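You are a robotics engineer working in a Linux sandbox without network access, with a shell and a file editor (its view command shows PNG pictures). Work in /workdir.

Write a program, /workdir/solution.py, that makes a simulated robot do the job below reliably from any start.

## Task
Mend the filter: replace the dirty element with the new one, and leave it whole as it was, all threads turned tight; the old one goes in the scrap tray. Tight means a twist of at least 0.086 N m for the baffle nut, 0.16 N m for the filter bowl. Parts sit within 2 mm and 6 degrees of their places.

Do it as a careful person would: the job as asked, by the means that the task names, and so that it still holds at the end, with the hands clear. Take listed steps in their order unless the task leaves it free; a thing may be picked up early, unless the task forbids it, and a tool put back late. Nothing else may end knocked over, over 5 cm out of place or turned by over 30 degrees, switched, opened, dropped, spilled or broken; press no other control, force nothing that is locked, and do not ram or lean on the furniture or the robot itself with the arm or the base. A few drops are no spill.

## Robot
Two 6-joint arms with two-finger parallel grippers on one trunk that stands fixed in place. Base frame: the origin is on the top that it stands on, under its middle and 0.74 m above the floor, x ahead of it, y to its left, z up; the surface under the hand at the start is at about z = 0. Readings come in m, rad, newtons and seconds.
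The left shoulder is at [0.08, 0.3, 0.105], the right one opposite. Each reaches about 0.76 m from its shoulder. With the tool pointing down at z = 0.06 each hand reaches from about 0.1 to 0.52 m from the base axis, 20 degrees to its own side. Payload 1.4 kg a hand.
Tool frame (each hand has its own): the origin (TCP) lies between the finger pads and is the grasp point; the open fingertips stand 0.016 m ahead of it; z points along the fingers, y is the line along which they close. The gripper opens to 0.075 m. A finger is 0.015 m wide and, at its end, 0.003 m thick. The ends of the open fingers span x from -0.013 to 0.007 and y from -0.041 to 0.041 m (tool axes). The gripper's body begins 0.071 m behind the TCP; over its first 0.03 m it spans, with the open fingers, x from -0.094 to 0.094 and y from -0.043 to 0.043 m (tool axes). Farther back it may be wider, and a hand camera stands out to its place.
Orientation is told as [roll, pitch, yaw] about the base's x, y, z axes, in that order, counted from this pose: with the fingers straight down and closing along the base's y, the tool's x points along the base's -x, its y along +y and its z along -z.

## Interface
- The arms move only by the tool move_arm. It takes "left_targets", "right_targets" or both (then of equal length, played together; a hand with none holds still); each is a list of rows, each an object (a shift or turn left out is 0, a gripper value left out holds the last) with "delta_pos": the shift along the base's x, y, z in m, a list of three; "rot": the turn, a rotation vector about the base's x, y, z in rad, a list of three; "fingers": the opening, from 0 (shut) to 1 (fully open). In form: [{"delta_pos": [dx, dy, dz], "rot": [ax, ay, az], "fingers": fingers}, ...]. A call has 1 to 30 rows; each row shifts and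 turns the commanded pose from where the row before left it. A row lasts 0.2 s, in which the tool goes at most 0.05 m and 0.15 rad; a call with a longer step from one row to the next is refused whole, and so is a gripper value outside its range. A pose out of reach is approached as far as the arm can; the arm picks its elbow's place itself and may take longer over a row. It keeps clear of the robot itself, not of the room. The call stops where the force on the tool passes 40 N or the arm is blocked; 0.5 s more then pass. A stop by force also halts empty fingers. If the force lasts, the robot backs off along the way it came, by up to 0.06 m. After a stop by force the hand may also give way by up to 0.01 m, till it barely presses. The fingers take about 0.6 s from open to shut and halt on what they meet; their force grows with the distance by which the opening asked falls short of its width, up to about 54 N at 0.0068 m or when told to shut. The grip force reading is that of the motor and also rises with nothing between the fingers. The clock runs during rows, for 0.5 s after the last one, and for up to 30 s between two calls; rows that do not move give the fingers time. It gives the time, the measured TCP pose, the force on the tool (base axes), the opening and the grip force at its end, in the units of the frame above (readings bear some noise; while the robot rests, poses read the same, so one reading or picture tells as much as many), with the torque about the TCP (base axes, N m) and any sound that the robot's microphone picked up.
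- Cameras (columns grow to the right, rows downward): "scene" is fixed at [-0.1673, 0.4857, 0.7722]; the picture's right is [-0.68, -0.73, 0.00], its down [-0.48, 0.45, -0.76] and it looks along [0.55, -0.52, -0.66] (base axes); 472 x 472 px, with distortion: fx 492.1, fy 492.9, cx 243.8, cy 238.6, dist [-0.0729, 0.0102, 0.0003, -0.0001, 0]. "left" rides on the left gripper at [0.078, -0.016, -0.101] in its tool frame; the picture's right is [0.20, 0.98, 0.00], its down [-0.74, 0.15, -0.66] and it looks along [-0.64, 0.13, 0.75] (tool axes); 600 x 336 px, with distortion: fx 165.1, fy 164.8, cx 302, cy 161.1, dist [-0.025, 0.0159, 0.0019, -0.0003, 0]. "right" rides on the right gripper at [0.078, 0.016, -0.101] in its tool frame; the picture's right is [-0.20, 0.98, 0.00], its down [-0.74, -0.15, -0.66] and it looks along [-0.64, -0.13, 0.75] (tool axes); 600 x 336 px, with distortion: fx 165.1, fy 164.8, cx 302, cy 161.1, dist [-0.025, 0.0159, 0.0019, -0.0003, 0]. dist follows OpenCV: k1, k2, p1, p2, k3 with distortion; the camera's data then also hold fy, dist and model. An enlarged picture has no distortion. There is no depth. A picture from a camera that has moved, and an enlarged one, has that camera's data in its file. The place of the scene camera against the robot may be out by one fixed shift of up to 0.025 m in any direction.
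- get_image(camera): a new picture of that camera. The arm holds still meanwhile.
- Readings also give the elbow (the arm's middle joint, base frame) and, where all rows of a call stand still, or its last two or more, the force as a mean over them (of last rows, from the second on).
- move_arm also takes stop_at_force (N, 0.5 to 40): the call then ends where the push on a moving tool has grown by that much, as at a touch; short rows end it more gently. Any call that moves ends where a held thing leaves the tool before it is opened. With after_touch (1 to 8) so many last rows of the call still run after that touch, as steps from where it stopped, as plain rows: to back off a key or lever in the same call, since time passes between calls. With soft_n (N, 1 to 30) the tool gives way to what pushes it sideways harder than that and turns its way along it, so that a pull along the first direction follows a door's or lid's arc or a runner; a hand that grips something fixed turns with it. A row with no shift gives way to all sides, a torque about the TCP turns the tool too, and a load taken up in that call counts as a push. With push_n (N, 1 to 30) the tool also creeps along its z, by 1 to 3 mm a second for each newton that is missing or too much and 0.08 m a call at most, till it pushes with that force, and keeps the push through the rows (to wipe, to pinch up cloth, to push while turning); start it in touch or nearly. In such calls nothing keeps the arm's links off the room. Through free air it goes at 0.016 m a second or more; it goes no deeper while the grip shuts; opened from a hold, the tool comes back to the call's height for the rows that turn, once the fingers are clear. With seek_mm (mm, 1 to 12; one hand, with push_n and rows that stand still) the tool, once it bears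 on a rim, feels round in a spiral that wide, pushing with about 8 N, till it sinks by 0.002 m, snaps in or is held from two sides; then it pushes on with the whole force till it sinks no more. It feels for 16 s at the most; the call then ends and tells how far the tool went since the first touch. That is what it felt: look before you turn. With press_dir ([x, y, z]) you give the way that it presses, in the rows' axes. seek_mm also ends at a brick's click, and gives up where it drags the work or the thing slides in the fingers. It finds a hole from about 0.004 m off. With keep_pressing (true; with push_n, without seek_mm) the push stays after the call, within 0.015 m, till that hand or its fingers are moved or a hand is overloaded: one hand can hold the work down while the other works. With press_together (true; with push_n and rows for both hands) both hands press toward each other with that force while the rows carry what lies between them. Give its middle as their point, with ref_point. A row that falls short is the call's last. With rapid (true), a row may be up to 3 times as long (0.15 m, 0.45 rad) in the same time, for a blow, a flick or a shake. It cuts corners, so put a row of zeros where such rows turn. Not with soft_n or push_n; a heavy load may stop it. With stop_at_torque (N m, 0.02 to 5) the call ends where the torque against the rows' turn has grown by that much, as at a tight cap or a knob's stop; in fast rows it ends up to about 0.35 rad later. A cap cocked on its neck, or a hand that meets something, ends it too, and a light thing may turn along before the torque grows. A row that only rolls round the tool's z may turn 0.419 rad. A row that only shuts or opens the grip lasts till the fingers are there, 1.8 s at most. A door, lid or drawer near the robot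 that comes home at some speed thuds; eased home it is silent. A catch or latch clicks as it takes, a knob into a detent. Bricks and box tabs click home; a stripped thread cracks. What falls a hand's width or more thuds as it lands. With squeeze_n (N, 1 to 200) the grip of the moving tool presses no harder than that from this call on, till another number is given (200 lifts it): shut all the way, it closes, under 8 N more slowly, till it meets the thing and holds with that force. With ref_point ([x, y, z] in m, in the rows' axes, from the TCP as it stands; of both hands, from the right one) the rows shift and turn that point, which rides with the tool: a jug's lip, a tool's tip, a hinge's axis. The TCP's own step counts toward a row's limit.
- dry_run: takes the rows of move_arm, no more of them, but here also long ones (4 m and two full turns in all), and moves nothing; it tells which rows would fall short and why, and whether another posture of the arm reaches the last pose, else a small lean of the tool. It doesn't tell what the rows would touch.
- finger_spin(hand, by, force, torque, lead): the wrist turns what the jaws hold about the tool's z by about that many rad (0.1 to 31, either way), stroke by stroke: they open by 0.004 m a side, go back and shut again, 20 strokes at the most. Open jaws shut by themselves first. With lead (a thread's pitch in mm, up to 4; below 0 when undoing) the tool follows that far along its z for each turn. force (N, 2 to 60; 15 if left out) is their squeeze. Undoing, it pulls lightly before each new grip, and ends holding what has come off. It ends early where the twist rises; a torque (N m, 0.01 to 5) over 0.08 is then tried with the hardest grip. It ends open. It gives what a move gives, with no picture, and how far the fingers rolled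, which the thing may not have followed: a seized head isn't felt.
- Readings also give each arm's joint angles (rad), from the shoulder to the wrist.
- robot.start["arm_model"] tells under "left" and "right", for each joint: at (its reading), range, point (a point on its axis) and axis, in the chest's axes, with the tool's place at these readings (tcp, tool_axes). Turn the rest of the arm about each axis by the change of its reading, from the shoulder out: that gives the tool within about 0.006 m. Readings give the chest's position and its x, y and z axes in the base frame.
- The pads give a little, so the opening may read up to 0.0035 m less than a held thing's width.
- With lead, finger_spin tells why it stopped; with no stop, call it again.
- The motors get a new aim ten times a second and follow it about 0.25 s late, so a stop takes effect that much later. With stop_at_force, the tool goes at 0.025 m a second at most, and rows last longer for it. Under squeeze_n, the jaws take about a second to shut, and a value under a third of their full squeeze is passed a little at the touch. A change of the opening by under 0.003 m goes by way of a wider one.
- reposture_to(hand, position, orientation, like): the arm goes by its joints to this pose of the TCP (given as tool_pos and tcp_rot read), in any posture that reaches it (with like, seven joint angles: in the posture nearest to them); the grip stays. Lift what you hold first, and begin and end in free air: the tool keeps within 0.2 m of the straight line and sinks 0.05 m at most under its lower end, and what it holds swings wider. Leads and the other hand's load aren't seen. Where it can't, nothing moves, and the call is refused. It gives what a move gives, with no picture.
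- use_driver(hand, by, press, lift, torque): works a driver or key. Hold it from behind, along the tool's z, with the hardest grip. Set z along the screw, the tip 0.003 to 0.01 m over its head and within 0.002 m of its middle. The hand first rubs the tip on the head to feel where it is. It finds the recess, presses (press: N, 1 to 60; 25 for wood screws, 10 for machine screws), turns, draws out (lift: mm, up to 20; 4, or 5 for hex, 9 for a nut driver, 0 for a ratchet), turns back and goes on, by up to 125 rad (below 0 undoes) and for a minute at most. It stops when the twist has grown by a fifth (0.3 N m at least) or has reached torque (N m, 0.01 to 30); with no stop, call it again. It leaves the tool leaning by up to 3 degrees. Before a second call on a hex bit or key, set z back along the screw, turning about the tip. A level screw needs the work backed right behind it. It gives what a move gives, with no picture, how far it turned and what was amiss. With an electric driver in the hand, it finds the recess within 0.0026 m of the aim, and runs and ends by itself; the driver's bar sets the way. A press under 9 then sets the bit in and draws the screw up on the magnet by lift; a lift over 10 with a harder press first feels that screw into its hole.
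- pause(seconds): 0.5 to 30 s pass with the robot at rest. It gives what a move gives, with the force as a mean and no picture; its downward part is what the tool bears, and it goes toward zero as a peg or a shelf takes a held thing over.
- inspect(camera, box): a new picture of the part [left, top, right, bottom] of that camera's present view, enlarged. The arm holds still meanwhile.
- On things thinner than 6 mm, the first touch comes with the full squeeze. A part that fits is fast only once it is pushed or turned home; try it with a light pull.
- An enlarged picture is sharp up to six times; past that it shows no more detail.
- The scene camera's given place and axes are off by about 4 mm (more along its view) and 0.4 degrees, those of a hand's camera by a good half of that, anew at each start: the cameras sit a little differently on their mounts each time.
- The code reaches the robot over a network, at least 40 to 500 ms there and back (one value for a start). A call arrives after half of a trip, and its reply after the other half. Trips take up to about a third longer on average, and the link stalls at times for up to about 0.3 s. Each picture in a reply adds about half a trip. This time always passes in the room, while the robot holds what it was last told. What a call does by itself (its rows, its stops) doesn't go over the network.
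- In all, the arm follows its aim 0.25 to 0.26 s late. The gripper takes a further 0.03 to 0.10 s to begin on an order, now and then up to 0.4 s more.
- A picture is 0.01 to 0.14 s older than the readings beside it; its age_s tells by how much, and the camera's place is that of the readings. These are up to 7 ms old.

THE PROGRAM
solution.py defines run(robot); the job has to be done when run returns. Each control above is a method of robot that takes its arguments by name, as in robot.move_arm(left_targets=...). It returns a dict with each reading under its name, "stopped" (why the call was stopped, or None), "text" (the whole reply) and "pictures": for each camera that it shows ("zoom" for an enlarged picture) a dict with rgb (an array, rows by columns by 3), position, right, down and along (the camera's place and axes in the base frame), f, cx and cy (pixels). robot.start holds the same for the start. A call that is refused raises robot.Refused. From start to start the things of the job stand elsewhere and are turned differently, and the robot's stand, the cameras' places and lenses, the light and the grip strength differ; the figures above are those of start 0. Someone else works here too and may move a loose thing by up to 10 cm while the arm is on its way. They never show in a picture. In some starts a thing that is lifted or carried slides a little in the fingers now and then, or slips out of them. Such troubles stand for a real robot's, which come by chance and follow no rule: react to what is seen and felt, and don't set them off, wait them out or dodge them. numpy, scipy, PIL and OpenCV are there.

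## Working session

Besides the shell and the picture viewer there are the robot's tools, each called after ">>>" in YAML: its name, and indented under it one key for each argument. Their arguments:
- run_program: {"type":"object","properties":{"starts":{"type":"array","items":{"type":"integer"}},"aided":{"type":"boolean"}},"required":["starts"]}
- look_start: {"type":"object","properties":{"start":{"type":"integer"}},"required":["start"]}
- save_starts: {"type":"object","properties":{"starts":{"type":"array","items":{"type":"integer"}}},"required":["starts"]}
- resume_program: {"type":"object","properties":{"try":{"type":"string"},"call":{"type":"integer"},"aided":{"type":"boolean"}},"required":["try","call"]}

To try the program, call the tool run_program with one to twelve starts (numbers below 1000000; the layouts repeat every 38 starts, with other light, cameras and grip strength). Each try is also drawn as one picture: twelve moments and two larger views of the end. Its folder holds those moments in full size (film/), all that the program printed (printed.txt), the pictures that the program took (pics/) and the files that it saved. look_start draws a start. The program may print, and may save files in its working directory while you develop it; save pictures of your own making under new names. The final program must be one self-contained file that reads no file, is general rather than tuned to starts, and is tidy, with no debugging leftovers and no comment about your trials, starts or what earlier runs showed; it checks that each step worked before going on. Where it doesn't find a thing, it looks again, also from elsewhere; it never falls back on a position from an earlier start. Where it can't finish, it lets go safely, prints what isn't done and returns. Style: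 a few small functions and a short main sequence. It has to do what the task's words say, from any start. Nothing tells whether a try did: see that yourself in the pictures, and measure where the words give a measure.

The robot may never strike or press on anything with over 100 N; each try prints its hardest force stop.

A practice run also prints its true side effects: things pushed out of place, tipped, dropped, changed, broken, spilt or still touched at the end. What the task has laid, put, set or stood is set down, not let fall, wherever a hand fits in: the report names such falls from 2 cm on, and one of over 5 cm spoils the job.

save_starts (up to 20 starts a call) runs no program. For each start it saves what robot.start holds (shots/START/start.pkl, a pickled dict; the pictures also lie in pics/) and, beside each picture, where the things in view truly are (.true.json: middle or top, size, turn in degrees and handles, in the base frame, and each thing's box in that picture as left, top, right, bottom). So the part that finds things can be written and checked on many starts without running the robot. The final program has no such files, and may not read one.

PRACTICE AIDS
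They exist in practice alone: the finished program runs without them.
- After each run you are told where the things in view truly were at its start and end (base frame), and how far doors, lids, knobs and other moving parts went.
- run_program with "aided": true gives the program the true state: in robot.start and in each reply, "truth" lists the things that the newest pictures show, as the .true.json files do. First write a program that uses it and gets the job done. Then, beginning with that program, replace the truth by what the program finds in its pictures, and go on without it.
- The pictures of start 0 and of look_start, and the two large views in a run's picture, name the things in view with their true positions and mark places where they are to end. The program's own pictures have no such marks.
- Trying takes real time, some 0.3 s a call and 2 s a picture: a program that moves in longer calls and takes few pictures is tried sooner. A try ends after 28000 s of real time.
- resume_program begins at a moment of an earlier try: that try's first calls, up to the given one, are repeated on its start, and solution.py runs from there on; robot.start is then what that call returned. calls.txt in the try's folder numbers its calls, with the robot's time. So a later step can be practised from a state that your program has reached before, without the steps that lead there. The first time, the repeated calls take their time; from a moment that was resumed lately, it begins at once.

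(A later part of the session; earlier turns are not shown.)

```bash
cd /workdir; sed -n 420,840p job.py
```

```text
        prior = np.linalg.inv(np.diag(doubt ** 2) if doubt.ndim == 1 else doubt)
        x = np.zeros(6)

        def linearise():
            T = guess @ nudge(x)
            edges = model(view.eye(T))
            uv = np.array([view.pixel(edges[:, :3], U) for U in guess @ nudge(x + 1e-5 * np.eye(7, 6))])
            return T, edges, np.moveaxis(uv[:6] - uv[6], 0, -1) / 1e-5

        if search:
            T, edges, J = linearise()
            J = J.mean(0)
            x = np.linalg.solve(J.T @ J + prior, J.T @ best_shift(view, edges, T, search))
        for s in np.r_[np.geomspace(spread, 0.7, 10), 0.7, 0.7]:
            T, edges, J = linearise()
            uv, along, out = drawn(view, edges, T)
            miss, weight = nearest_edges(view, uv, along, out, edges[:, 9].astype(int), s)
            J, dx = np.einsum("nk,nkj->nj", out, J), np.zeros(6)
            for _ in range(4):
                w = weight / (1 + ((miss - J @ dx) / s) ** 2) ** 2 / (2 * s) ** 2
                self.cov = np.linalg.inv(J.T @ (J * w[:, None]) + prior)
                dx = self.cov @ (J.T @ (w * miss) - prior @ x)
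            x = x + dx
        self.T, self.coloured = guess @ nudge(x), (uv - 3 * out)[edges[:, 9] == edges[:, 9].max()]
        self.score = (weight * (abs(miss) < 1)).sum() / max(view.holds(uv).sum(), 0.6 * len(uv))


def best_fit(view, model, guesses, doubt, **options):
    return max((Fit(view, model, guess, doubt, **options) for guess in guesses), key=lambda fit: fit.score)


# One arm with its camera


class Arm:
    """Moves an arm by its true poses: those read, corrected by the errors that pictures of the filter have shown.

    The errors are offsets of the joints (6), their sag (3), the tool's misplacement (6) and the filter's place (3).
    """

    JOINTS = [0, 1, 3, 4, 5, 6]
    FRICTION = np.array([5, 9.5, 10, 7, 6.5, 7]) / 1000

    def __init__(self, robot, side):
        self.robot, self.side, self.reply, self.heard = robot, side, robot.start, ""
        model, chest = robot.start["arm_model"][side], np.array(robot.start["chest position"])
        self.home, self.range, points, axes = (np.array(model[key])[self.JOINTS] for key in ("at", "range", "point", "axis"))
        self.points, self.axes, self.base = points + chest, unit(axes), points[0] + chest
        self.tool = frame(model["tcp"] + chest, Rotation.from_matrix(np.array(model["tool_axes"]).T).as_matrix())
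        self.lens = View(robot.start["pictures"][side])
        self.mount, self.table = inv(self.tool) @ self.lens.T, None
        self.errors = np.zeros(18)
        self.doubt = np.diag(np.r_[0.03, [0.04] * 4, 0.06, [0.04] * 3, [0.003] * 3, [0.008] * 3, 0.03, 0.03, 0.2] ** 2)
        self.q, self.aim, self.drag = self.home, self.home, np.zeros(6)

    def chain(self, q):
        T, points, axes = np.eye(4), [], []
        for i in range(6):
            points.append(np.broadcast_to(T[..., :3, :3] @ self.points[i] + T[..., :3, 3], q.shape[:-1] + (3,)))
            axes.append(np.broadcast_to(T[..., :3, :3] @ self.axes[i], q.shape[:-1] + (3,)))
            R = turn((q[..., i] - self.home[i])[..., None] * self.axes[i])
            T = T @ frame(self.points[i] - R @ self.points[i], R)
        return T @ self.tool, np.stack(points, -2), np.stack(axes, -2)

    def read_pose(self, q):
        return self.chain(q)[0]

    def true_pose(self, q, errors=None):
        e = self.errors if errors is None else errors
        T, points, axes = self.chain(q)
        weight = T @ [-0.044, 0, -0.13, 1]
        sag = e[..., 6:9] * np.cross(axes, weight[..., None, :3] - points)[..., 1:4, 2]
        sag = np.concatenate([0 * sag[..., :1], sag, 0 * sag[..., :2]], -1)
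        return self.read_pose(q + e[..., :6] + sag) @ nudge(e[..., 9:15])

    @property
    def pose(self):
        return self.true_pose(self.q)

    def bearing(self, p):
        return np.arctan2(p[..., 1] - self.base[1], p[..., 0] - self.base[0])

    def posture(self, bearing, roll):
        """Joints that hold the hand high and near, looking down."""
        bearing, roll = np.broadcast_arrays(bearing * np.sign(self.axes[0, 2]), roll * np.sign(self.axes[5, 2]))
        return np.stack([bearing, *np.multiply.outer([-0.25, 1.75, 1.45, 1.57], np.ones(roll.shape)), roll], -1)

    def joints(self, T, q=None, pose=None):
        """Joints for these poses; not a number where there are none."""
        if q is None:
            bearing = self.bearing(T[..., :3, 3])
            q = self.posture(bearing, wrapped(yaw_of(T) - bearing))
        for _ in range(25):
            now, points, axes = self.chain(q)
            miss = step((pose or self.true_pose)(q), T)
            if abs(miss).max() < 2e-5:
                break
            J = np.concatenate([np.cross(axes, now[..., None, :3, 3] - points), axes], -1)
            dq = np.linalg.solve(J @ np.swapaxes(J, -1, -2) + 1e-4 * np.eye(6), J @ miss[..., None])[..., 0]
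            q = q + dq / np.maximum(1, abs(dq).max(-1, keepdims=True) / 0.5)
        return np.where(abs(miss).max(-1, keepdims=True) < 1e-3, q, np.nan)

    def slack(self, q):
        return np.nan_to_num(np.minimum(q - self.range[:, 0], self.range[:, 1] - q).min(-1), nan=-9)

    def reach(self, poses, free=False):
        """Joints for a row of poses, with the hand leaning outward by as little as the wrist needs.

        In free air it may lean far, and gives way outward as it does.
        """
        leans = np.r_[0, np.geomspace(0.012, 1.2, 24) if free else np.geomspace(0.01, 0.13, 10)][:, None, None]
        out = leans * unit((poses[:, :3, 3] - self.base) * [1, 1, 0])
        q = self.joints(frame(poses[:, :3, 3] + 0.06 * free * out, turn(np.cross(out, Z)) @ poses[:, :3, :3]))
        fits = self.slack(q) > 0.025
        if not fits.any(0).all():
            raise Setback("a place is out of reach")
        return q[fits.argmax(0), np.arange(len(poses))]

    def column(self, T, heights):
        """Joints for a way through free air at these heights over a pose."""
        return self.reach(raised(T, np.array(heights)), free=True)

    def allowed(self, T):
        """Whether the robot would let the hand come down to this pose without meeting its own body."""
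        try:
            down = self.column(T, [0.1, 0.05, 0])
        except Setback:
            return False
        way = [*np.linspace(self.aim, self.posture(self.bearing(T[:3, 3]), 0.0), 12), *down]
        return "fall short" not in self.robot.dry_run(**{self.side + "_targets": self.rows(way)})["text"]

    def rows(self, way):
        poses = self.read_pose(np.array(way))
        return [{"delta_pos": d[:3].tolist(), "rot": d[3:].tolist()} for d in step(poses[:-1], poses[1:])]

    def reading(self, name):
        return self.reply[f"{self.side}_{name}"]

    def send(self, rows, **options):
        self.reply = self.robot.move_arm(**{self.side + "_targets": rows}, **options)
        self.heard += self.reply["text"].partition("heard")[2]
        R = Rotation.from_euler("xyz", self.reading("tcp_rot")).as_matrix() @ DOWN
        rough = np.array(self.reading("joint angles"))[self.JOINTS]
        self.q = self.joints(frame(self.reading("tool_pos"), R), rough, self.read_pose)
        if self.reply["stopped"]:
            self.aim, self.drag = self.q, np.zeros(6)
        return self.reply["stopped"]

    def follow(self, path, gap=None, bound=False, **options):
        """Run through joint positions, one a row, leading each joint by its friction; false if a twist ended it.

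        A move that ends bound, in touch with something, leaves its push standing for the next one to take back.
        """
        last, limit = self.aim - self.FRICTION * self.drag, np.array([0.048, 0.147]) * (3 if options.get("rapid") else 1)
        while len(path):
            aims = [self.aim]
            while len(path) and len(aims) < 28:
                self.drag = np.clip(self.drag + (path[0] - last) / 0.003, -1, 1)
                aim = path[0] + self.FRICTION * self.drag
                d = step(*self.read_pose(np.array([aims[-1], aim])))
                aims += list(np.linspace(aims[-1], aim, int(max(np.linalg.norm(d.reshape(2, 3), axis=1) / limit)) + 2)[1:])
                last, path = path[0], path[1:]
            rows = self.rows(aims)
            if gap is not None:
                rows[0]["fingers"] = min(gap / 0.075, 1.0)
            if stopped := self.send(rows, **options):
                if "stop_at_torque" in options:
                    return False
                raise Setback(stopped)
            self.aim = aims[-1] if bound else self.q + self.FRICTION * self.drag
        return True

    def straight(self, T, pace=0.02, **options):
        now = self.pose
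        d = step(now, T)
        n = int(max(np.linalg.norm(d[:3]) / pace, np.linalg.norm(d[3:]) / 0.1)) + 1
        s = np.arange(1, n + 1)[:, None] / n
        self.follow(self.reach(frame(now[:3, 3] + s * d[:3], turn(s * d[3:]) @ now[:3, :3])), **options)

    def settle(self, T, within=0.0008, tries=3, **options):
        def miss():
            return np.linalg.norm((self.pose - T)[:3, 3] * [1, 1, 0.5])

        for _ in range(tries):
            if miss() > within:
                self.straight(T, **options)
        if miss() > 0.006:
            raise Setback("the hand does not get to its place")

    def swing(self, stops, **options):
        """Go by the joints through these joint positions, at an even pace."""
        dense = np.vstack([np.linspace(a, b, 8) for a, b in zip([self.q, *stops], stops)])
        poses = self.read_pose(dense)
        sizes = np.linalg.norm(step(poses[:-1], poses[1:]).reshape(-1, 2, 3), axis=2)
        rows = np.r_[0, np.cumsum((sizes / [0.032, 0.12]).max(1))]
        at = np.linspace(0, rows[-1], int(rows[-1]) + 2)[1:]
        self.follow(np.transpose([np.interp(at, rows, joint) for joint in dense.T]), **options)

    def fingers(self, gap, **options):
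        self.send([{"fingers": min(gap / 0.075, 1.0)}], **options)

    def look(self, at=None, radius=None):
        """A picture from the hand, whole or enlarged about a point, with the camera's corrected place."""
        self.lens.T = self.pose @ self.mount
        if at is None:
            picture = self.robot.get_image(camera=self.side)["pictures"][self.side]
        else:
            size = self.lens.size
            half = np.clip(radius * self.lens.f[0] / carry(inv(self.lens.T), at)[2], 28, size[1] / 2) * size / size[1]
            middle = np.clip(self.lens.pixel(at), half, size - half)
            box = np.round(np.r_[middle - half, middle + half]).astype(int).tolist()
            picture = self.robot.inspect(camera=self.side, box=box)["pictures"]["zoom"]
        view = View(picture)
        view.T = self.lens.T
        view.table = self.table = view.table_tone() if self.table is None else self.table
        return view

    def find_mount(self):
        """Measure where the camera sits from the fingers in its picture."""
        view, gap = self.look(self.pose[:3, 3], 0.04), self.reading("finger_gap")
        fit = Fit(view, lambda eye: finger_edges(gap), self.pose, [0.003] * 3 + [1e-4] * 3, search=30)
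        if fit.score > 0.5:
            self.mount = inv(fit.T) @ view.T
        return fit.score > 0.5

    def head(self, errors=None):
        """The filter's place."""
        e = self.errors if errors is None else errors
        return standing(e[..., 15:] * [1, 1, 0], e[..., 17])

    def calibrate(self, view, model, search):
        """Fit the filter in a fresh picture and correct the errors by it, as in a Kalman filter."""
        def seen(errors):
            return inv(self.true_pose(self.q, errors) @ self.mount) @ self.head(errors)

        def slopes(errors):
            return offset(seen(errors), seen(errors + 1e-5 * np.eye(18))).T / 1e-5

        doubt = self.doubt + np.diag(np.r_[[0.002] * 6, [0] * 3, [0.0003] * 3, [0] * 6] ** 2)
        H = slopes(self.errors)
        fit = Fit(view, model, self.head(), H @ doubt @ H.T + np.diag([0.001] * 3 + [0.005] * 3) ** 2, search)
        sure = fit.score > (0.45 if search > 30 else 0.36)
        if sure:
            measured, errors = inv(view.T) @ fit.T, self.errors
            noise = fit.cov + np.diag([0.0002] * 3 + [0.004] * 3) ** 2
            for _ in range(3):
                H = slopes(errors)
                gain = doubt @ H.T @ np.linalg.inv(H @ doubt @ H.T + noise)
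                errors = self.errors + gain @ (offset(seen(errors), measured) + H @ (errors - self.errors))
            self.errors, self.doubt = errors, doubt - gain @ H @ doubt
        return sure

    def sight_filter(self):
        """Look for the filter by its red guard from where the hand is, and take its place from the picture."""
        for spot in self.look().spots(GUARD.colour, GUARD.radius, 0.08)[:3]:
            view, model = self.look(spot - 0.03 * Z, 0.1), filter_edges(WHOLE)
            guesses = standing(spot * [1, 1, 0], np.arange(8) * np.pi / 4)
            fit = best_fit(view, model, guesses, [0.02, 0.02, 0.02, 0.05, 0.05, 0.3], search=45, spread=8)
            if fit.score > 0.5:
                self.errors[15:] = *fit.T[:2, 3], yaw_of(fit.T)
                return self.calibrate(view, model, search=60)
        return False


# What stands in the way


def hand_points(gap):
    """Points on the outside of the hand, in the tool's frame."""
    finger = [(0.006, 0.003, 0.016), (-0.003, 0.003, 0.016), (-0.013, 0.006, 0), (-0.03, 0.01, -0.02), (-0.05, 0.015, -0.038),
              (-0.072, 0.018, -0.047), (-0.096, 0.02, -0.05), (0.006, 0.012, -0.02), (0.006, 0.028, -0.055)]
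    fingers = [(x, s * (gap / 2 + y), z) for x, y, z in finger for s in (1, -1)]
    body = [(x, y, -0.06) for x in np.linspace(-0.094, 0.008, 5) for y in (-0.043, 0, 0.043)]
    camera = [(x, y, -0.09) for x in (0.04, 0.07, 0.1) for y in (-0.035, 0, 0.035)]
    return np.array(fingers + body + camera)


class Room:
    """A map of where bare table has been seen. Anything else is taken to rise steeply from its border."""

    CELL, CORNER = 0.005, np.array([-0.1, -0.9, 0])

    def __init__(self):
        self.cells = self.CORNER + self.CELL * np.dstack([*np.indices((170, 360)), np.zeros((170, 360))])
        self.bare = np.zeros(self.cells.shape[:2], bool)
        self.margin = self.fresh = np.zeros(self.bare.shape)  # how far the bare table reaches: ever, and when last seen

    def note(self, view, head):
        uv = view.pixel(self.cells)
        seen = (view.shows("table", uv) | view.shows("yellow", uv)) & (span(self.cells, view.eye()) < 0.5)
        self.bare |= ndimage.binary_opening(seen, np.ones((3, 3)))
        self.fresh = self.CELL * ndimage.distance_transform_edt(ndimage.binary_closing(seen))
        unknown = ~self.bare & (self.cells[..., 0] > 0.12) & (span(self.cells, head) > 0.06)
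        unknown = ndimage.binary_opening(unknown, np.ones((7, 7)))
        self.margin = self.CELL * (ndimage.distance_transform_edt(~unknown) - ndimage.distance_transform_edt(unknown))

    def clearance(self, P, posts):
        """Distance of points from the unknown and from upright cylinders, given as (foot, radius, height)."""
        cell = np.clip((P - self.CORNER)[..., :2] / self.CELL + 0.5, 0, np.array(self.bare.shape) - 1).astype(int)
        room = self.margin[cell[..., 0], cell[..., 1]] + np.maximum(P[..., 2] - 0.02, 0) / 2
        for foot, radius, height in posts:
            beyond = np.array([span(P, foot) - radius, P[..., 2] - height])
            room = np.minimum(room, np.hypot(*np.maximum(beyond, 0)) + np.minimum(beyond.max(0), 0))
        return room


# The job

LOOKOUTS = [(0, 1.4), (0, 0), (0, -1.4), (-0.7, -0.7), (-0.7, 1.4), (0.7, 0.7), (0.7, -1.4), (1.1, 0), (-1.1, 0)]
SWEEP = 1.9  # a stroke rolls the hand from this far to one side to as far to the other
YAWS = np.linspace(-1.8, 1.8, 25)
OPENING = 0.026  # by how much the open fingers are wider than the part
CLEAR, FAIR = 0.8, 0.6  # how well an outline matches, as a share of the usual


class Job:
    def __init__(self, robot):
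        self.arms = [Arm(robot, side) for side in ("left", "right")]
        self.arm, self.room = self.arms[0], Room()
        self.stack = dict(WHOLE)  # the parts on the filter, with the heights of their feet
        self.place, self.lean = {}, {}  # where the loose things rest, and how far from upright
        self.spoilt = []  # posts where something unseen was felt
        self.load, self.held = None, GUARD.held()  # the part in the hand, and its pose in the tool's frame

    @property
    def axis(self):
        return self.arm.head()[:3, 3]

    @property
    def top(self):
        return max([STUD_TOP] + [z + part.height for part, z in self.stack.items()])

    @property
    def roll(self):
        return wrapped(yaw_of(self.arm.pose) - self.arm.bearing(self.axis))

    @property
    def foot(self):
        return (self.arm.pose @ self.held)[:3, 3]

    def over(self, z, roll):
        """The hand's pose that brings the foot of its part onto the filter's axis, rolled from straight ahead."""
        return carrying(self.held, self.axis + np.multiply.outer(z, Z), self.arm.bearing(self.axis) + roll)

    # Finding the way

    def body(self):
        """Posts for the robot's trunk, the bases of its arms and its idle hand."""
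        idle = [(arm.pose[:3, 3], 0.07, 1) for arm in self.arms if arm is not self.arm]
        return [(np.zeros(3), 0.065, 1)] + [(arm.base, 0.04, 0.13) for arm in self.arms] + idle

    def posts(self, without=None):
        posts = [(self.axis, 0.04, 0.045)] + self.spoilt
        if without is not self.stack:
            posts += [(self.axis, max([0.005] + [part.radius for part in self.stack]), self.top)]
        for thing, T in self.place.items():
            if thing is TRAY:
                posts += [(p, 0.002, TRAY.height) for p in carry(T, tray_edges(np.zeros(3))[::3, :3])]
            elif thing is not without:
                posts.append((T[:3, 3], thing.radius, thing.height))
        return posts

    def choose(self, poses, cost, gap, lift, without=None):
        """The index of the cheapest of these poses that the arm reaches with room around the hand, best also lifted."""
        arm, points = self.arm, carry(poses, hand_points(gap))
        slack, lifted = arm.slack(arm.joints(np.array([poses, raised(poses, lift)])))
        room, own = (self.room.clearance(points, posts).min(-1) for posts in (self.posts(without), self.body()))
        cost = cost + 150 * np.maximum(0.02 - np.minimum(room, own), 0) + 10 * np.maximum(0.08 - np.minimum(slack, lifted), 0)
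        fair = np.argwhere((slack > 0.03) & (lifted > -0.1) & (room > 0.003))
        for index in sorted(map(tuple, fair), key=cost.__getitem__)[:125]:
            if arm.allowed(poses[index]):
                return index
        raise Setback("the hand has no room or does not reach")

    def travel(self, goal, gap=None):
        """Go up, across over everything, and down to a pose."""
        arm, now = self.arm, self.arm.pose
        hang = (np.linalg.norm(self.held[:3, 3]) + 0.005 if self.load else 0.016)
        level = max(self.top + hang + 0.015, goal[2, 3]) if span(now[:3, 3], goal[:3, 3]) > 0.015 else goal[2, 3]
        up = arm.column(now, np.linspace(0, level - now[2, 3], 4)[1:]) if now[2, 3] < level else arm.q[None]
        down = arm.column(goal, np.linspace(level - goal[2, 3], 0, 4))
        s = np.linspace(0, 1, 9)[1:-1, None]
        ways = up[-1] + s * (down[0] - up[-1]) - np.multiply.outer([0, 0.1, 0.2, 0.3], np.sin(np.pi * s) * np.eye(6)[1])
        points = np.vstack([hand_points(arm.reading("finger_gap")), hang * Z])
        room = self.room.clearance(carry(arm.true_pose(ways), points), self.posts() + self.body()).min((1, 2))
        arm.swing([*up, *ways[np.minimum(room, 0.012).argmax()], *down], gap=gap)

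    # Looking

    def choose_arm(self):
        for arm in self.arms:
            arm.swing([arm.q - 0.25 * np.eye(6)[1]])
        for bearing, roll in LOOKOUTS:
            near = {}
            for arm in self.arms:
                arm.swing([arm.posture(bearing, -roll * np.sign(arm.base[1]))], gap=0.075)
                if arm.sight_filter() and span(arm.head()[:3, 3], arm.base) < 0.42:
                    near[arm] = span(arm.head()[:3, 3], arm.base)
            if near:
                return min(near, key=near.get)
        raise Setback("the filter is not to be seen")

    def measure_arm(self):
        """Picture the filter from several sides to learn the arm's errors."""
        arm, good = self.arm, 0
        for height, roll, tilt in [(0.19, 0, 0.3), (0.17, 1.5, 0), (0.17, 0, 0.55), (0.17, -1.5, 0)] * 2:
            arm.swing(arm.column(hand_pose(self.axis, arm.bearing(self.axis) + roll, tilt), [height]))
            good += self.see_filter(search=60, radius=0.085) or arm.sight_filter()
            if good == 4:
                return
        raise Setback("the filter cannot be measured")

    def survey(self):
        self.arm = arm = self.choose_arm()
        for idle in set(self.arms) - {arm}:
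            idle.swing([idle.posture(0, 0)])
        for bearing, roll in LOOKOUTS:
            if arm.find_mount():
                break
            arm.swing([arm.posture(bearing, roll)])
        self.measure_arm()
```

```bash
cd /workdir; sed -n 840,1300p job.py
```

```text
        self.measure_arm()
        views = []
        for bearing, roll in ((-0.9, -1.0), (-0.9, 0.6), (0, -1.4), (0.9, -0.6), (0.9, 1.0), (0, 1.4)):
            arm.swing([arm.posture(bearing, roll)])
            views.append((arm.q, arm.look()))
            if views[-1][1].holds(views[-1][1].pixel(self.axis)):
                self.see_filter(search=45, radius=0.085)
        for q, view in views:
            view.T = arm.true_pose(q) @ arm.mount
            self.room.note(view, self.axis)
        self.search([NEW, TRAY])

    def search(self, things, last=None):
        """Look from here and then from one lookout after another, mapping the table, until these things are found.

        A first round asks for a clear match, a second for a fair one. A thing lost at a last pose may have toppled.
        """
        arm = self.arm
        toward = [] if last is None else [(np.clip(arm.bearing(last[:3, 3]), -1.2, 1.2), roll) for roll in (1.4, -1.4, 0)]
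        for demand, lookout in product((CLEAR, FAIR), [None] + toward + LOOKOUTS):
            if lookout:
                self.travel(arm.true_pose(arm.posture(*lookout)))
            view = arm.look()
            self.room.note(view, self.axis)
            things = [thing for thing in things if not self.identify(thing, view, last, demand)]
            if not things:
                return
        raise Setback(f"the {things[0].name} is not to be seen")

    def identify(self, thing, wide, last, demand):
        """Whether one of the patches of its colours in a picture is the thing."""
        leans, yaw = ([0], 0.0) if last is None else (thing.leans(), yaw_of(last))
        for colour, radius, height in thing.patches():
            spots = [spot for spot in wide.spots(colour, radius, height) if span(spot, self.axis) > 0.035 and spot[0] > 0]
            for spot in spots[:3]:
                view, guesses = self.arm.look(spot, thing.height + thing.radius + 0.015), {}
                for lean in leans:
                    patch = carry(thing.resting(lean), height * Z)
                    yaws = yaw + np.arange(12 if lean or thing is TRAY else 1) * np.pi / 6
                    guesses[lean] = standing(view.on_plane(view.pixel(spot), patch[2]), yaws) @ frame(-patch)
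                if self.measure(thing, view, guesses, demand):
                    return True
        return False

    def confirm(self, thing):
        """Whether a loose thing is still about where it was; if not, it is searched for."""
        T, lean = self.place[thing], self.lean[thing]
        view = self.arm.look(carry(T, thing.height / 2 * Z), max(thing.radius, thing.height / 2) + 0.035)
        there = self.measure(thing, view, {lean: [T]}, FAIR)
        if not there:
            self.search([thing], last=T)
        return there

    def measure(self, thing, view, guesses, demand):
        """Fit a loose thing from these guesses for each lean, and note its place if it is there."""
        found = []
        for lean, poses in guesses.items():
            doubt = [0.008, 0.008, 0.005, 0.01, 0.01, 0.3 if lean or thing is TRAY else 1e-4]
            fit = best_fit(view, partial(placed, thing.edges, thing.resting(lean)), poses, doubt, search=54)
            quality = fit.score / thing.match[lean > 0]
            if quality > demand and view.shows(thing.colour, fit.coloured).mean() > 0.3:
                found.append((quality, lean, standing(fit.T[:3, 3], yaw_of(fit.T))))
        if found:
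            _, self.lean[thing], self.place[thing] = max(found, key=lambda entry: entry[0])
        return bool(found)

    def height_on_filter(self, part):
        """The height at which the part is seen on the filter, or None."""
        seat = self.arm.head() @ frame(part.seat * Z)
        view = self.arm.look(carry(seat, part.height / 2 * Z), part.height / 2 + 0.025)
        fit = best_fit(view, part.edges, raised(seat, np.array([0, 0.007])), [0.001, 0.001, 0.004, 0.01, 0.01, 1e-4], search=24)
        if fit.score > 0.35 and view.shows(part.colour, fit.coloured).mean() > 0.2:
            return fit.T[2, 3]

    def locate(self, part):
        """Find a part anew, on the filter or else on the table."""
        last = self.place.pop(part, self.arm.pose @ self.held)
        self.stack.pop(part, None)
        self.travel(hand_pose(self.axis + 0.17 * Z, self.arm.bearing(self.axis), 0.3))
        self.see_filter()
        z = self.height_on_filter(part)
        if z is None:
            self.search([part], last)
        else:
            self.stack[part] = z

    def see_filter(self, search=24, radius=0.065):
        arm, whole = self.arm, filter_edges(self.stack)

        def model(eye):
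            if not self.load:
                return whole(eye)
            return past_cylinder(whole(eye), eye, self.load.radius + 0.001, 0, self.load.height, load)

        load = inv(arm.head()) @ arm.pose @ self.held if self.load else None
        return arm.calibrate(arm.look(self.axis + 0.04 * Z, radius), model, search)

    def check_grip(self):
        excess = self.arm.reading("finger_gap") - self.load.width
        if not -0.003 < excess < (0.012 if self.lean.get(self.load) else 0.003):
            raise Setback(f"the {self.load.name} is not in the fingers as it should be")

    def see_load(self):
        """Measure how the part sits in the fingers, through which it may have slid."""
        self.check_grip()
        part, guess = self.load, self.arm.pose @ frame(-self.held[1, 3] * Y) @ self.held
        view = self.arm.look(carry(guess, part.height / 2 * Z), part.height / 2 + 0.025)
        axes = np.kron(np.eye(2), self.held[:3, :3].T)
        doubt = axes @ np.diag([0.003, 0.0006, 0.003, 0.01, 0.06, 0.01]) ** 2 @ axes.T
        fit = best_fit(view, part.edges, raised(guess, np.arange(0, -0.022, -0.004)), doubt, search=24)
        if fit.score < 0.35:
            raise Setback(f"the {part.name} sits askew in the fingers")
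        self.held = inv(self.arm.pose) @ fit.T

    # Taking and putting

    def grip(self, part):
        self.arm.fingers(0, squeeze_n=part.squeeze)
        self.load = part
        self.check_grip()
        if part in self.stack:
            self.held = inv(self.arm.pose) @ standing(self.axis + self.stack[part] * Z, yaw_of(self.arm.pose @ self.held))

    def release(self):
        self.arm.fingers(self.load.width + OPENING)
        self.load = None

    def rise(self, height):
        self.arm.swing(self.arm.column(self.arm.pose, np.linspace(0, height, 4)[1:]))

    def grasps(self, part):
        """Poses in which to take a loose part, and their costs. A lying one is taken aslant, from behind its top."""
        T, lean = self.place[part], self.lean[part]
        if not lean:
            tilts = part.tilt + np.array([0, 0.2, 0.4, -0.3, -0.5])[:, None]
            poses = carrying(part.held(tilts), T[:3, 3], self.arm.bearing(T[:3, 3]) + YAWS)
            return poses, 4 * abs(tilts - part.tilt) + 0.3 * abs(YAWS)
        tilts = np.array([0.72, -0.55, 0.45, -0.3, 0.15, -0.05])
        point = carry(part.resting(lean), min(0.7 * part.height, part.grip) * Z)
        ends = standing(np.zeros(3), np.array([[0], [np.pi * (part in (OLD, NEW))]]))
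        poses = T @ ends @ hand_pose(point, np.pi * (tilts > 0), tilts) @ frame(min(point[2] - 0.02, 0) * Z)
        return poses, -5 * abs(tilts)

    def pick_up(self, part):
        """Take a loose part; one that lies is stood up first."""
        arm, gap, hover = self.arm, part.width + OPENING, part.height - part.grip + 0.035
        for _ in range(7):
            poses, cost = self.grasps(part)
            planned = poses[self.choose(poses, cost, gap, 0.02, without=part)]
            self.held = inv(planned) @ self.place[part]
            self.travel(raised(planned, hover), gap)
            if not self.confirm(part):
                continue
            grasp = self.place[part] @ inv(self.held)
            if np.linalg.norm(step(planned, grasp) * [1, 1, 1, 0.04, 0.04, 0.04]) > 0.009:
                continue
            arm.straight(raised(grasp, hover - 0.02))
            arm.settle(grasp, within=0.0015, tries=2, pace=0.01)
            self.grip(part)
            del self.place[part]
            if not self.lean[part]:
                return
            tilt = -np.arcsin(grasp[2, 0])
            self.held = part.held(np.clip(tilt - np.sign(tilt) * np.pi / 2, -0.63, 0.8))
            self.park(part)
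        raise Setback(f"the {part.name} does not keep still")

    def take_off(self, part):
        arm, ahead, foot = self.arm, self.arm.bearing(self.axis), self.axis + self.stack[part] * Z
        rolls = np.array([-SWEEP]) if part.turns else YAWS
        tilts = part.tilt + np.array([0] if part.turns else [0, 0.15, 0.3])[:, None]
        clear = max([STUD_TOP] + [z + inner.height for inner, z in self.stack.items() if inner is not part]) + 0.005
        poses, gap = carrying(part.held(tilts), foot, ahead + rolls), part.width + OPENING
        grasp = poses[self.choose(poses, 2 * tilts + 0.5 * abs(rolls), gap, clear - foot[2], without=self.stack)]
        self.held, roll = inv(grasp) @ standing(foot), wrapped(yaw_of(grasp) - ahead)
        self.travel(raised(grasp, self.top + 0.025 - grasp[2, 3]), gap)
        self.see_filter()
        arm.settle(self.over(foot[2], roll), within=0.0015, tries=2, pace=0.012)
        self.grip(part)
        if part.turns:
            self.unscrew(part)
        arm.straight(self.over(clear, self.roll), pace=0.008)
        self.check_grip()
        del self.stack[part]

    def bring(self, feet, cost):
        """Carry the part to just over the best of these spots; gives that spot and the hand's yaw."""
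        yaws = self.arm.bearing(feet)[:, None] + YAWS
        poses = carrying(self.held, feet[:, None], yaws)
        best = self.choose(poses, cost[:, None] + 0.3 * abs(YAWS), self.load.width + OPENING, 0.02)
        self.travel(raised(poses[best], 0.045))
        return feet[best[0]], yaws[best]

    def let_go(self):
        """Take back any push, open, and lift the fingers clear of the part."""
        height = self.load.height + 0.035 - (self.arm.pose[2, 3] - self.foot[2])
        self.arm.straight(self.arm.pose)
        self.release()
        self.rise(height)

    def set_down(self, foot, yaw):
        """Lower the part step by step until the hand lags behind, and let go."""
        arm, part = self.arm, self.load
        arm.swing(arm.column(carrying(self.held, foot, yaw), [0.032, 0.022]))
        for z in np.arange(0.016, -0.03, -0.004):
            arm.straight(carrying(self.held, foot + z * Z, yaw), pace=0.005, bound=True)
            if self.foot[2] > foot[2] + z + 0.005:
                break
        if self.foot[2] > foot[2] + 0.027:
            self.spoilt.append((foot, 0.02, 0.03))
            raise Setback(f"something lies under the {part.name}")
        self.place[part], self.lean[part] = standing(self.foot, yaw_of(arm.pose @ self.held)), 0
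        self.let_go()
        self.confirm(part)

    def park(self, part):
        """Stand the part on a spot that is seen to be free, well away from other things and from the robot."""
        self.room.note(self.arm.look(), self.axis)
        feet, fresh = self.room.cells[::4, ::4].reshape(-1, 3), self.room.fresh[::4, ::4].ravel()
        room, stretch = self.room.clearance(feet, self.posts() + self.body()), abs(span(feet, self.arm.base) - 0.28)
        fair = (room > part.radius + 0.02) & (stretch < 0.1) & (feet[:, 0] > 0.14) & (span(feet, self.axis) > 0.11)
        fair &= span(feet, self.place[TRAY][:3, 3]) > TRAY.radius
        cost = 30 * np.maximum(0.08 - room, 0) + 30 * np.maximum(part.radius + 0.01 - fresh, 0)
        cost = (cost + 8 * np.maximum(0.22 - feet[:, 0], 0) + 2 * span(feet, self.axis) + 3 * stretch)[fair]
        best = cost.argsort()[:12]
        self.set_down(*self.bring(feet[fair][best], cost[best]))

    def scrap(self, part):
        inside = np.array([(x, y, TRAY_FLOOR) for x in (-0.018, 0, 0.018) for y in (-0.01, 0, 0.01)])
        for _ in range(4):
            tray = self.place[TRAY]
            foot, yaw = self.bring(carry(tray, inside), 30 * span(inside, np.zeros(3)))
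            if self.confirm(TRAY):
                self.set_down(carry(self.place[TRAY] @ inv(tray), foot), yaw)
                break
        if self.load or (abs(carry(inv(self.place[TRAY]), self.place[part][:3, 3])[:2]) > [0.043, 0.033]).any():
            raise Setback(f"the {part.name} is not in the tray")

    # Threads and seats

    def stroke(self, z, roll, **options):
        """Roll the hand about the filter's axis, easing in and out."""
        start = self.roll
        s = (1 - np.cos(np.linspace(0, np.pi, int(abs(roll - start) / 0.27) + 2)[1:])) / 2
        return self.arm.follow(self.arm.reach(self.over(z, start + s * (roll - start))), rapid=True, **options)

    def regrip(self, part, roll):
        self.release()
        self.held = part.held()
        self.stroke(self.stack[part], roll)
        self.arm.settle(self.over(self.stack[part], roll), within=0.0015, tries=2)
        self.grip(part)

    def comes_off(self):
        """Pull lightly; a part that its thread holds is let down again."""
        before = self.arm.pose
        self.arm.straight(raised(before, 0.007), pace=0.004, bound=True)
        if self.arm.pose[2, 3] - before[2, 3] > 0.004:
            return True
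        self.arm.straight(before)
        return False

    def unscrew(self, part):
        if self.stack[part] != part.seat and self.comes_off():
            return
        for _ in range(2 * part.turns + 4):
            self.stack[part] = min(self.stack[part] + part.pitch * SWEEP / np.pi, part.seat + part.turns * part.pitch)
            self.stroke(self.stack[part], SWEEP, bound=True)
            if self.comes_off():
                return
            self.regrip(part, -SWEEP)
        raise Setback(f"the {part.name} does not come off")

    def tighten(self, part):
        """Turn on in small steps; true once the twist has read tight twice running."""
        count = 0
        for roll in np.arange(self.roll, -SWEEP - 0.1, -0.06)[1:9]:
            self.arm.follow(self.arm.reach(self.over(self.stack[part], roll)[None]), bound=True)
            count = count + 1 if self.arm.reading("moment")[2] > part.twist else 0
            if count == 2:
                return True
        return False

    def screw_home(self, part):
        turned = 2 * SWEEP
        for _ in range(2 * part.turns + 4):
            self.regrip(part, SWEEP)
            self.stack[part] = max(self.stack[part] - part.pitch * SWEEP / np.pi, part.seat)
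            easy = self.stroke(self.stack[part], -SWEEP, bound=True, stop_at_torque=0.6 * part.twist)
            tight = not easy and self.tighten(part)
            turned += SWEEP - self.roll
            if tight and turned > 0.75 * 2 * np.pi * part.turns:
                self.stack[part] = part.seat
                return
            if tight:
                raise Setback(f"the {part.name} jams before it is home")
        raise Setback(f"the {part.name} does not get tight")

    def press_home(self, part):
        """Push the part down to its seat; the guard has to be heard snapping in."""
        self.arm.heard = ""
        for depth in (0.004, 0.009, 0.014):
            self.arm.straight(self.over(part.seat - depth, self.roll), pace=0.005, bound=True)
            if part is not GUARD or "snap" in self.arm.heard:
                self.stack[part] = part.seat
                return
        raise Setback(f"the {part.name} does not snap in")

    def enters(self, part, roll, aside):
        """Lower the part onto the filter; true if it has gone on, or its thread has caught."""
        self.arm.settle(frame(aside) @ self.over(part.mouth + 0.004, roll), pace=0.012)
        self.arm.straight(frame(aside) @ self.over(part.mouth - 0.009, roll), pace=0.003, bound=True)
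        self.check_grip()
        if not part.turns:
            return self.foot[2] < part.mouth - 0.005
        self.stroke(self.foot[2] - 0.004, -SWEEP, bound=True)
        if self.comes_off():
            return False
        self.stack[part] = part.seat + (part.turns - SWEEP / np.pi) * part.pitch
        return True

    def mount(self, part):
        hover, rolls = self.top + 0.01, np.array([SWEEP]) if part.turns else YAWS
        if not part.turns:
            rolls = np.r_[rolls, wrapped(yaw_of(inv(self.held)) - self.arm.bearing(self.axis))]
        poses = self.over(part.seat, rolls)
        cost = abs(yaw_of(poses @ self.held)) if part is GUARD else abs(rolls)
        roll = rolls[self.choose(poses, cost, part.width + OPENING, hover - part.seat, without=self.stack)]
        for attempt in range(6):
            self.travel(self.over(hover, roll))
            self.see_load()
            self.see_filter()
            if self.enters(part, roll, turn(2.4 * attempt * Z) @ (0.0004 * attempt * X)):
                break
        else:
            raise Setback(f"the {part.name} does not go on")
        (self.screw_home if part.turns else self.press_home)(part)
        self.let_go()
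        self.see_filter()
        z = self.height_on_filter(part)
        if z is None or z > part.seat + 0.004:
            raise Setback(f"the {part.name} is not seen in its seat")

    # Whole steps

    def free_hand(self):
        """Stand down what the hand still carries, or else open it and lift it clear."""
        if not self.load:
            return
        self.arm.fingers(0)
        if self.load not in self.stack and self.arm.reading("finger_gap") > 0.005:
            self.park(self.load)
        else:
            self.release()
            self.rise(0.04)

    def move(self, part, deliver):
        """Take a part from where it is and deliver it. After a setback, find it anew and start over."""
        for attempt in range(6):
            try:
                if attempt:
                    self.free_hand()
                    self.locate(part)
                (self.take_off if part in self.stack else self.pick_up)(part)
                return deliver(part)
            except Setback as setback:
                print(f"Setback with the {part.name}: {setback}")
        raise Setback(f"too many setbacks with the {part.name}")

    def withdraw(self):
        self.free_hand()
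        self.travel(self.arm.true_pose(self.arm.posture(0, 0)))


def steps(job):
    return [
        ("find the filter, the new element and the scrap tray", job.survey),
        ("take off the bowl guard", lambda: job.move(GUARD, job.park)),
        ("unscrew the filter bowl", lambda: job.move(BOWL, job.park)),
        ("unscrew the baffle nut", lambda: job.move(NUT, job.park)),
        ("put the dirty element in the scrap tray", lambda: job.move(OLD, job.scrap)),
        ("put on the new element", lambda: job.move(NEW, job.mount)),
        ("screw the baffle nut tight", lambda: job.move(NUT, job.mount)),
        ("screw the filter bowl tight", lambda: job.move(BOWL, job.mount)),
        ("put on the bowl guard", lambda: job.move(GUARD, job.mount)),
    ]


def run(robot):
    job = Job(robot)
    todo = steps(job)
    try:
        while todo:
            todo[0][1]()
            todo.pop(0)
        print("The filter is mended.")
    except (Setback, robot.Refused) as why:
        print(f"Stopped: {why}. Not done: " + "; ".join(name for name, _ in todo) + ".")
    try:
        job.withdraw()
    except (Setback, robot.Refused) as why:
        print(f"The hand could not withdraw: {why}")
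```

```bash
cd /workdir; cat solution.py; echo ------; cat wrap.py; echo -----; ls runs/030_start44 | head -30; grep -n "STEP\|Setback" runs/030_start44/log.txt
```

```text
import sys,os; sys.path.insert(0,'/workdir')
import wrap
def run(robot):
    done=[]
    def hook(j,i):
        if not done: j.arm.range[3,1]-=0.07; done.append(1)
    wrap.go(robot,first=1,ck='/workdir/runs/029_start44/ck_1.pkl',hook=hook)
------
"""dev wrapper: logging, overlays, checkpoints"""
import sys,os,pickle,time,functools,traceback
sys.path.insert(0,'/workdir')
import numpy as np, cv2
import job as J
np.set_printoptions(linewidth=220,suppress=True,precision=3)
S=dict(n=0,truth={},job=None,k=0,t=0,depth=0,views=[])
LOG=open('log.txt','w')
def log(*a):
    print(f"[{S['n']} {S['t']:.0f}]",*a,file=LOG,flush=True)
class Count:
    def __init__(s,robot): s._r=robot;s.start=robot.start;s.Refused=robot.Refused;note(robot.start)
    def __getattr__(s,k):
        f=getattr(s._r,k)
        def g(**kw):
            S['n']+=1;r=f(**kw);note(r)
            if S['t']-S.get('t0',0)>S.get('limit',380): raise RuntimeError('step too long')
            if r.get('stopped'): log('  STOP',r['stopped'][:110])
            if 'short' in r['text'] and (k!='dry_run' or S.get('verbose')): log('  SHORT',k,r['text'][r['text'].find('short')-30:][:150].replace('\n',' '))
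            if 'heard' in r['text']: log('  HEARD',r['text'].partition('heard')[2][:60].split('\n')[0])
            return r
        return g
def note(r):
    S['t']=r.get('t',S['t'])
    for t in r.get('truth',[]):
        if 'centre' in t: S['truth'][t['name']]=(t['centre'],t['yaw'],t['tilt'],S['n'])
def tr(thing): return S['truth'].get(thing.name)
def mm(v): return (np.asarray(v)*1000).round(1).tolist()
_V=J.View.__init__
def vinit(self,picture,*a):
    _V(self,picture,*a);self.rgb=picture['rgb'];self.n=S['n']
J.View.__init__=vinit
def overlay(view,model,T,k=1.5):
    im=cv2.resize(view.rgb,None,fx=k,fy=k,interpolation=cv2.INTER_CUBIC)
    e=model(view.eye(T));uv,al,out=J.drawn(view,e,T);m,w=J.nearest_edges(view,uv,al,out,e[:,9].astype(int),.7)
    for u,o,ww in zip(uv,m,w):
        if abs(u).max()<5000: cv2.circle(im,tuple(np.round((u+.5)*k-.5).astype(int).tolist()),1,(0,255,0) if ww>.4 and abs(o)<1 else (255,0,255),-1)
    return im
def report(view,model,guess,fit,tag):
    d=J.offset(guess,fit.T)
    log(f'  fit {tag} {fit.score:.2f} d',mm(fit.T[:3,3]-guess[:3,3]),np.degrees(d[3:]).round(1).tolist())
    os.makedirs('ov',exist_ok=True);S['k']=S['k']+1 if S.get('kn')==view.n else 0;S['kn']=view.n;cv2.imwrite(f'ov/{view.n:03d}_{tag}{S["k"] or ""}.jpg',overlay(view,model,fit.T)[...,::-1])
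_F=J.Fit.__init__
def finit(self,view,model,guess,*a,**k):
    _F(self,view,model,guess,*a,**k);self.guess=guess
    if not S.get('quiet'): report(view,model,guess,self,sys._getframe(1).f_code.co_name)
J.Fit.__init__=finit
_B=J.best_fit
def bfit(view,model,*a,**k):
    S['quiet']=1;f=_B(view,model,*a,**k);S['quiet']=0;report(view,model,f.guess,f,sys._getframe(1).f_code.co_name);return f
J.best_fit=bfit
_L=J.Arm.look
def look(self,*a,**k):
    v=_L(self,*a,**k);S['views'].append((v.n,self.side,v.T,v.table,self.pose));return v
J.Arm.look=look
def state(j):
    a=j.arm;r=a.reply;T=a.pose;s=f"tcp {mm(T[:3,3])} roll {j.roll:.2f} lean {np.degrees(np.arccos(-T[2,2])):.0f} gap {a.reading('finger_gap')} F {a.reading('wrist_force')} Mz {a.reading('moment')[2]}"
    if j.load: s+=f" foot-axis {mm(j.foot-j.axis)}"
    return s
def traced(cls,name,full=True):
    f=getattr(cls,name)
    @functools.wraps(f)
    def g(self,*a,**k):
        args=[x.name for x in a if isinstance(x,J.Thing)]
        try: r=f(self,*a,**k)
        except J.Setback as e:
            if not hasattr(e,'seen'): e.seen=1;log('SETBACK in',name,e,state(self))
            raise
        things=[x for x in a if isinstance(x,J.Thing)] or ([self.load] if self.load else [])
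        extra=''
        if name in('measure','see_load','height_on_filter') and things:
            t=things[0];T=self.arm.pose@self.held if name=='see_load' else self.place[t]@t.resting(self.lean[t]) if t in self.place else None
            extra=f"est {None if T is None else mm(J.carry(T,t.height/2*J.Z))} lean {self.lean.get(t,0):.1f} true {tr(t)}"+(f' z {r}' if name[0]=='h' else '')
            if name=='see_load': extra+=f" held {mm(self.held[:3,3])} {np.degrees(self.held[:2,2]).round(1).tolist()}"
        log(name,*args,'' if r is None or not isinstance(r,(bool,np.bool_)) else bool(r),state(self) if full else '',extra)
        return r
    setattr(cls,name,g)
for n in 'travel grip comes_off tighten enters press_home stroke pick_up take_off set_down free_hand let_go'.split():
    if hasattr(J.Job,n): traced(J.Job,n)
for n in 'measure see_load height_on_filter search'.split(): traced(J.Job,n,False)
def draw_map(j,name):
    r=j.room;im=np.zeros(r.bare.shape+(3,),np.uint8);im[r.bare]=(90,60,30);im[r.margin<0]=(60,60,160);im[~r.bare&(r.margin>=0)]=(120,120,120)
    im=cv2.resize(im,None,fx=2,fy=2,interpolation=cv2.INTER_NEAREST)
    px=lambda p:tuple(int(v) for v in ((np.asarray(p)-r.CORNER)[1::-1]/r.CELL*2+1))
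    for p,rad,h in j.posts()+j.body(): cv2.circle(im,px(p),max(1,int(rad/r.CELL*2)),(0,255,255),1)
    for n,(c,yaw,*_) in S['truth'].items():
        cv2.circle(im,px(c),2,(0,255,0),-1)
        if 'leaflet' in n:
            R=J.turn(np.radians(yaw)*J.Z);cv2.polylines(im,[np.array([px(c+R@[x,y,0]) for x,y in((.21,.0965),(-.21,.0965),(-.21,-.0965),(.21,-.0965))])],True,(0,255,0))
    cv2.imwrite(name,im[::-1,::-1])
def checkpoint(j,name):
    rs=[a.robot for a in j.arms]
    for a in j.arms: a.robot=None
    pickle.dump((j,S['n'],S['truth']),open(f'ck_{name}.pkl','wb'))
    for a,r in zip(j.arms,rs): a.robot=r
J.Thing.__reduce__=lambda s:(thing_named,(s.name,))
def thing_named(n): return next(t for t in (J.GUARD,J.BOWL,J.NUT,J.OLD,J.NEW,J.TRAY) if t.name==n)
def go(robot,first=0,last=99,ck=None,hook=None):
    robot=Count(robot)
    if ck:
        j,S['n'],S['truth']=pickle.load(open(ck,'rb'))
        for a in j.arms: a.robot=robot
    else: j=J.Job(robot)
    S['job']=j;S['t']=robot.start['t']
    try:
        for i,(name,act) in list(enumerate(J.steps(j)))[first:last]:
            S['t0']=S['t'];log('=== STEP',i,name);checkpoint(j,i)
            if hook: hook(j,i)
            act();draw_map(j,'map.png')
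            if i==0: log('side',j.arm.side,'axis',mm(j.axis),'true',tr(J.GUARD))
        checkpoint(j,'end')
        if last>9: j.withdraw()
        print('DONE t',round(S['t']),'calls',S['n'])
    except Exception as e:
        log(traceback.format_exc());print('FAILED',repr(e)[:200],'t',round(S['t']),'call',S['n'])
    pickle.dump(S['views'],open('views.pkl','wb'))


def dropper(plan):
    """plan: {step: n}: open the fingers in the n-th loaded travel of that step, part of the way along."""
    T=J.Job.travel;state=dict(step=None,n=0)
    def travel(self,goal,gap=None):
        if self.load and state['step'] in plan and not self.lean.get(self.load):
            frac,wait=plan.pop(state['step'])
            sw=self.arm.swing
            def swing(stops,**k):
                n=max(1,int(round(frac*len(stops))));sw(stops[:n])
                a=self.arm;rs=np.random.RandomState(S['n']);d=rs.randn(3)*[1,1,0];d=d/np.linalg.norm(d)*wait
                a.send([dict(delta_pos=d.tolist(),fingers=1.0),dict(delta_pos=d.tolist()),dict(delta_pos=(-d).tolist()),dict(delta_pos=(-d).tolist(),fingers=0.)]+[{}]*4)
                log('DROPPED',self.load.name);raise J.Setback('dropped on purpose')
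            self.arm.swing=swing
            try: return T(self,goal,gap)
            finally: del self.arm.swing
        return T(self,goal,gap)
    J.Job.travel=travel
    def hook(j,i): state['step']=i
    return hook
-----
calls.txt
ck_1.pkl
ck_2.pkl
ck_3.pkl
ck_4.pkl
ck_5.pkl
ck_6.pkl
ck_7.pkl
ck_8.pkl
ck_end.pkl
film
film.png
log.txt
map.png
ov
pics
printed.txt
solution.py
views.pkl
1:[50 70] === STEP 1 take off the bowl guard
12:[71 97] === STEP 2 unscrew the filter bowl
36:[111 173] === STEP 3 unscrew the baffle nut
84:[193 328] === STEP 4 put the dirty element in the scrap tray
96:[214 355] === STEP 5 put on the new element
112:[234 382] === STEP 6 screw the baffle nut tight
201:[357 654] === STEP 7 screw the filter bowl tight
229:[397 732] === STEP 8 put on the bowl guard
```

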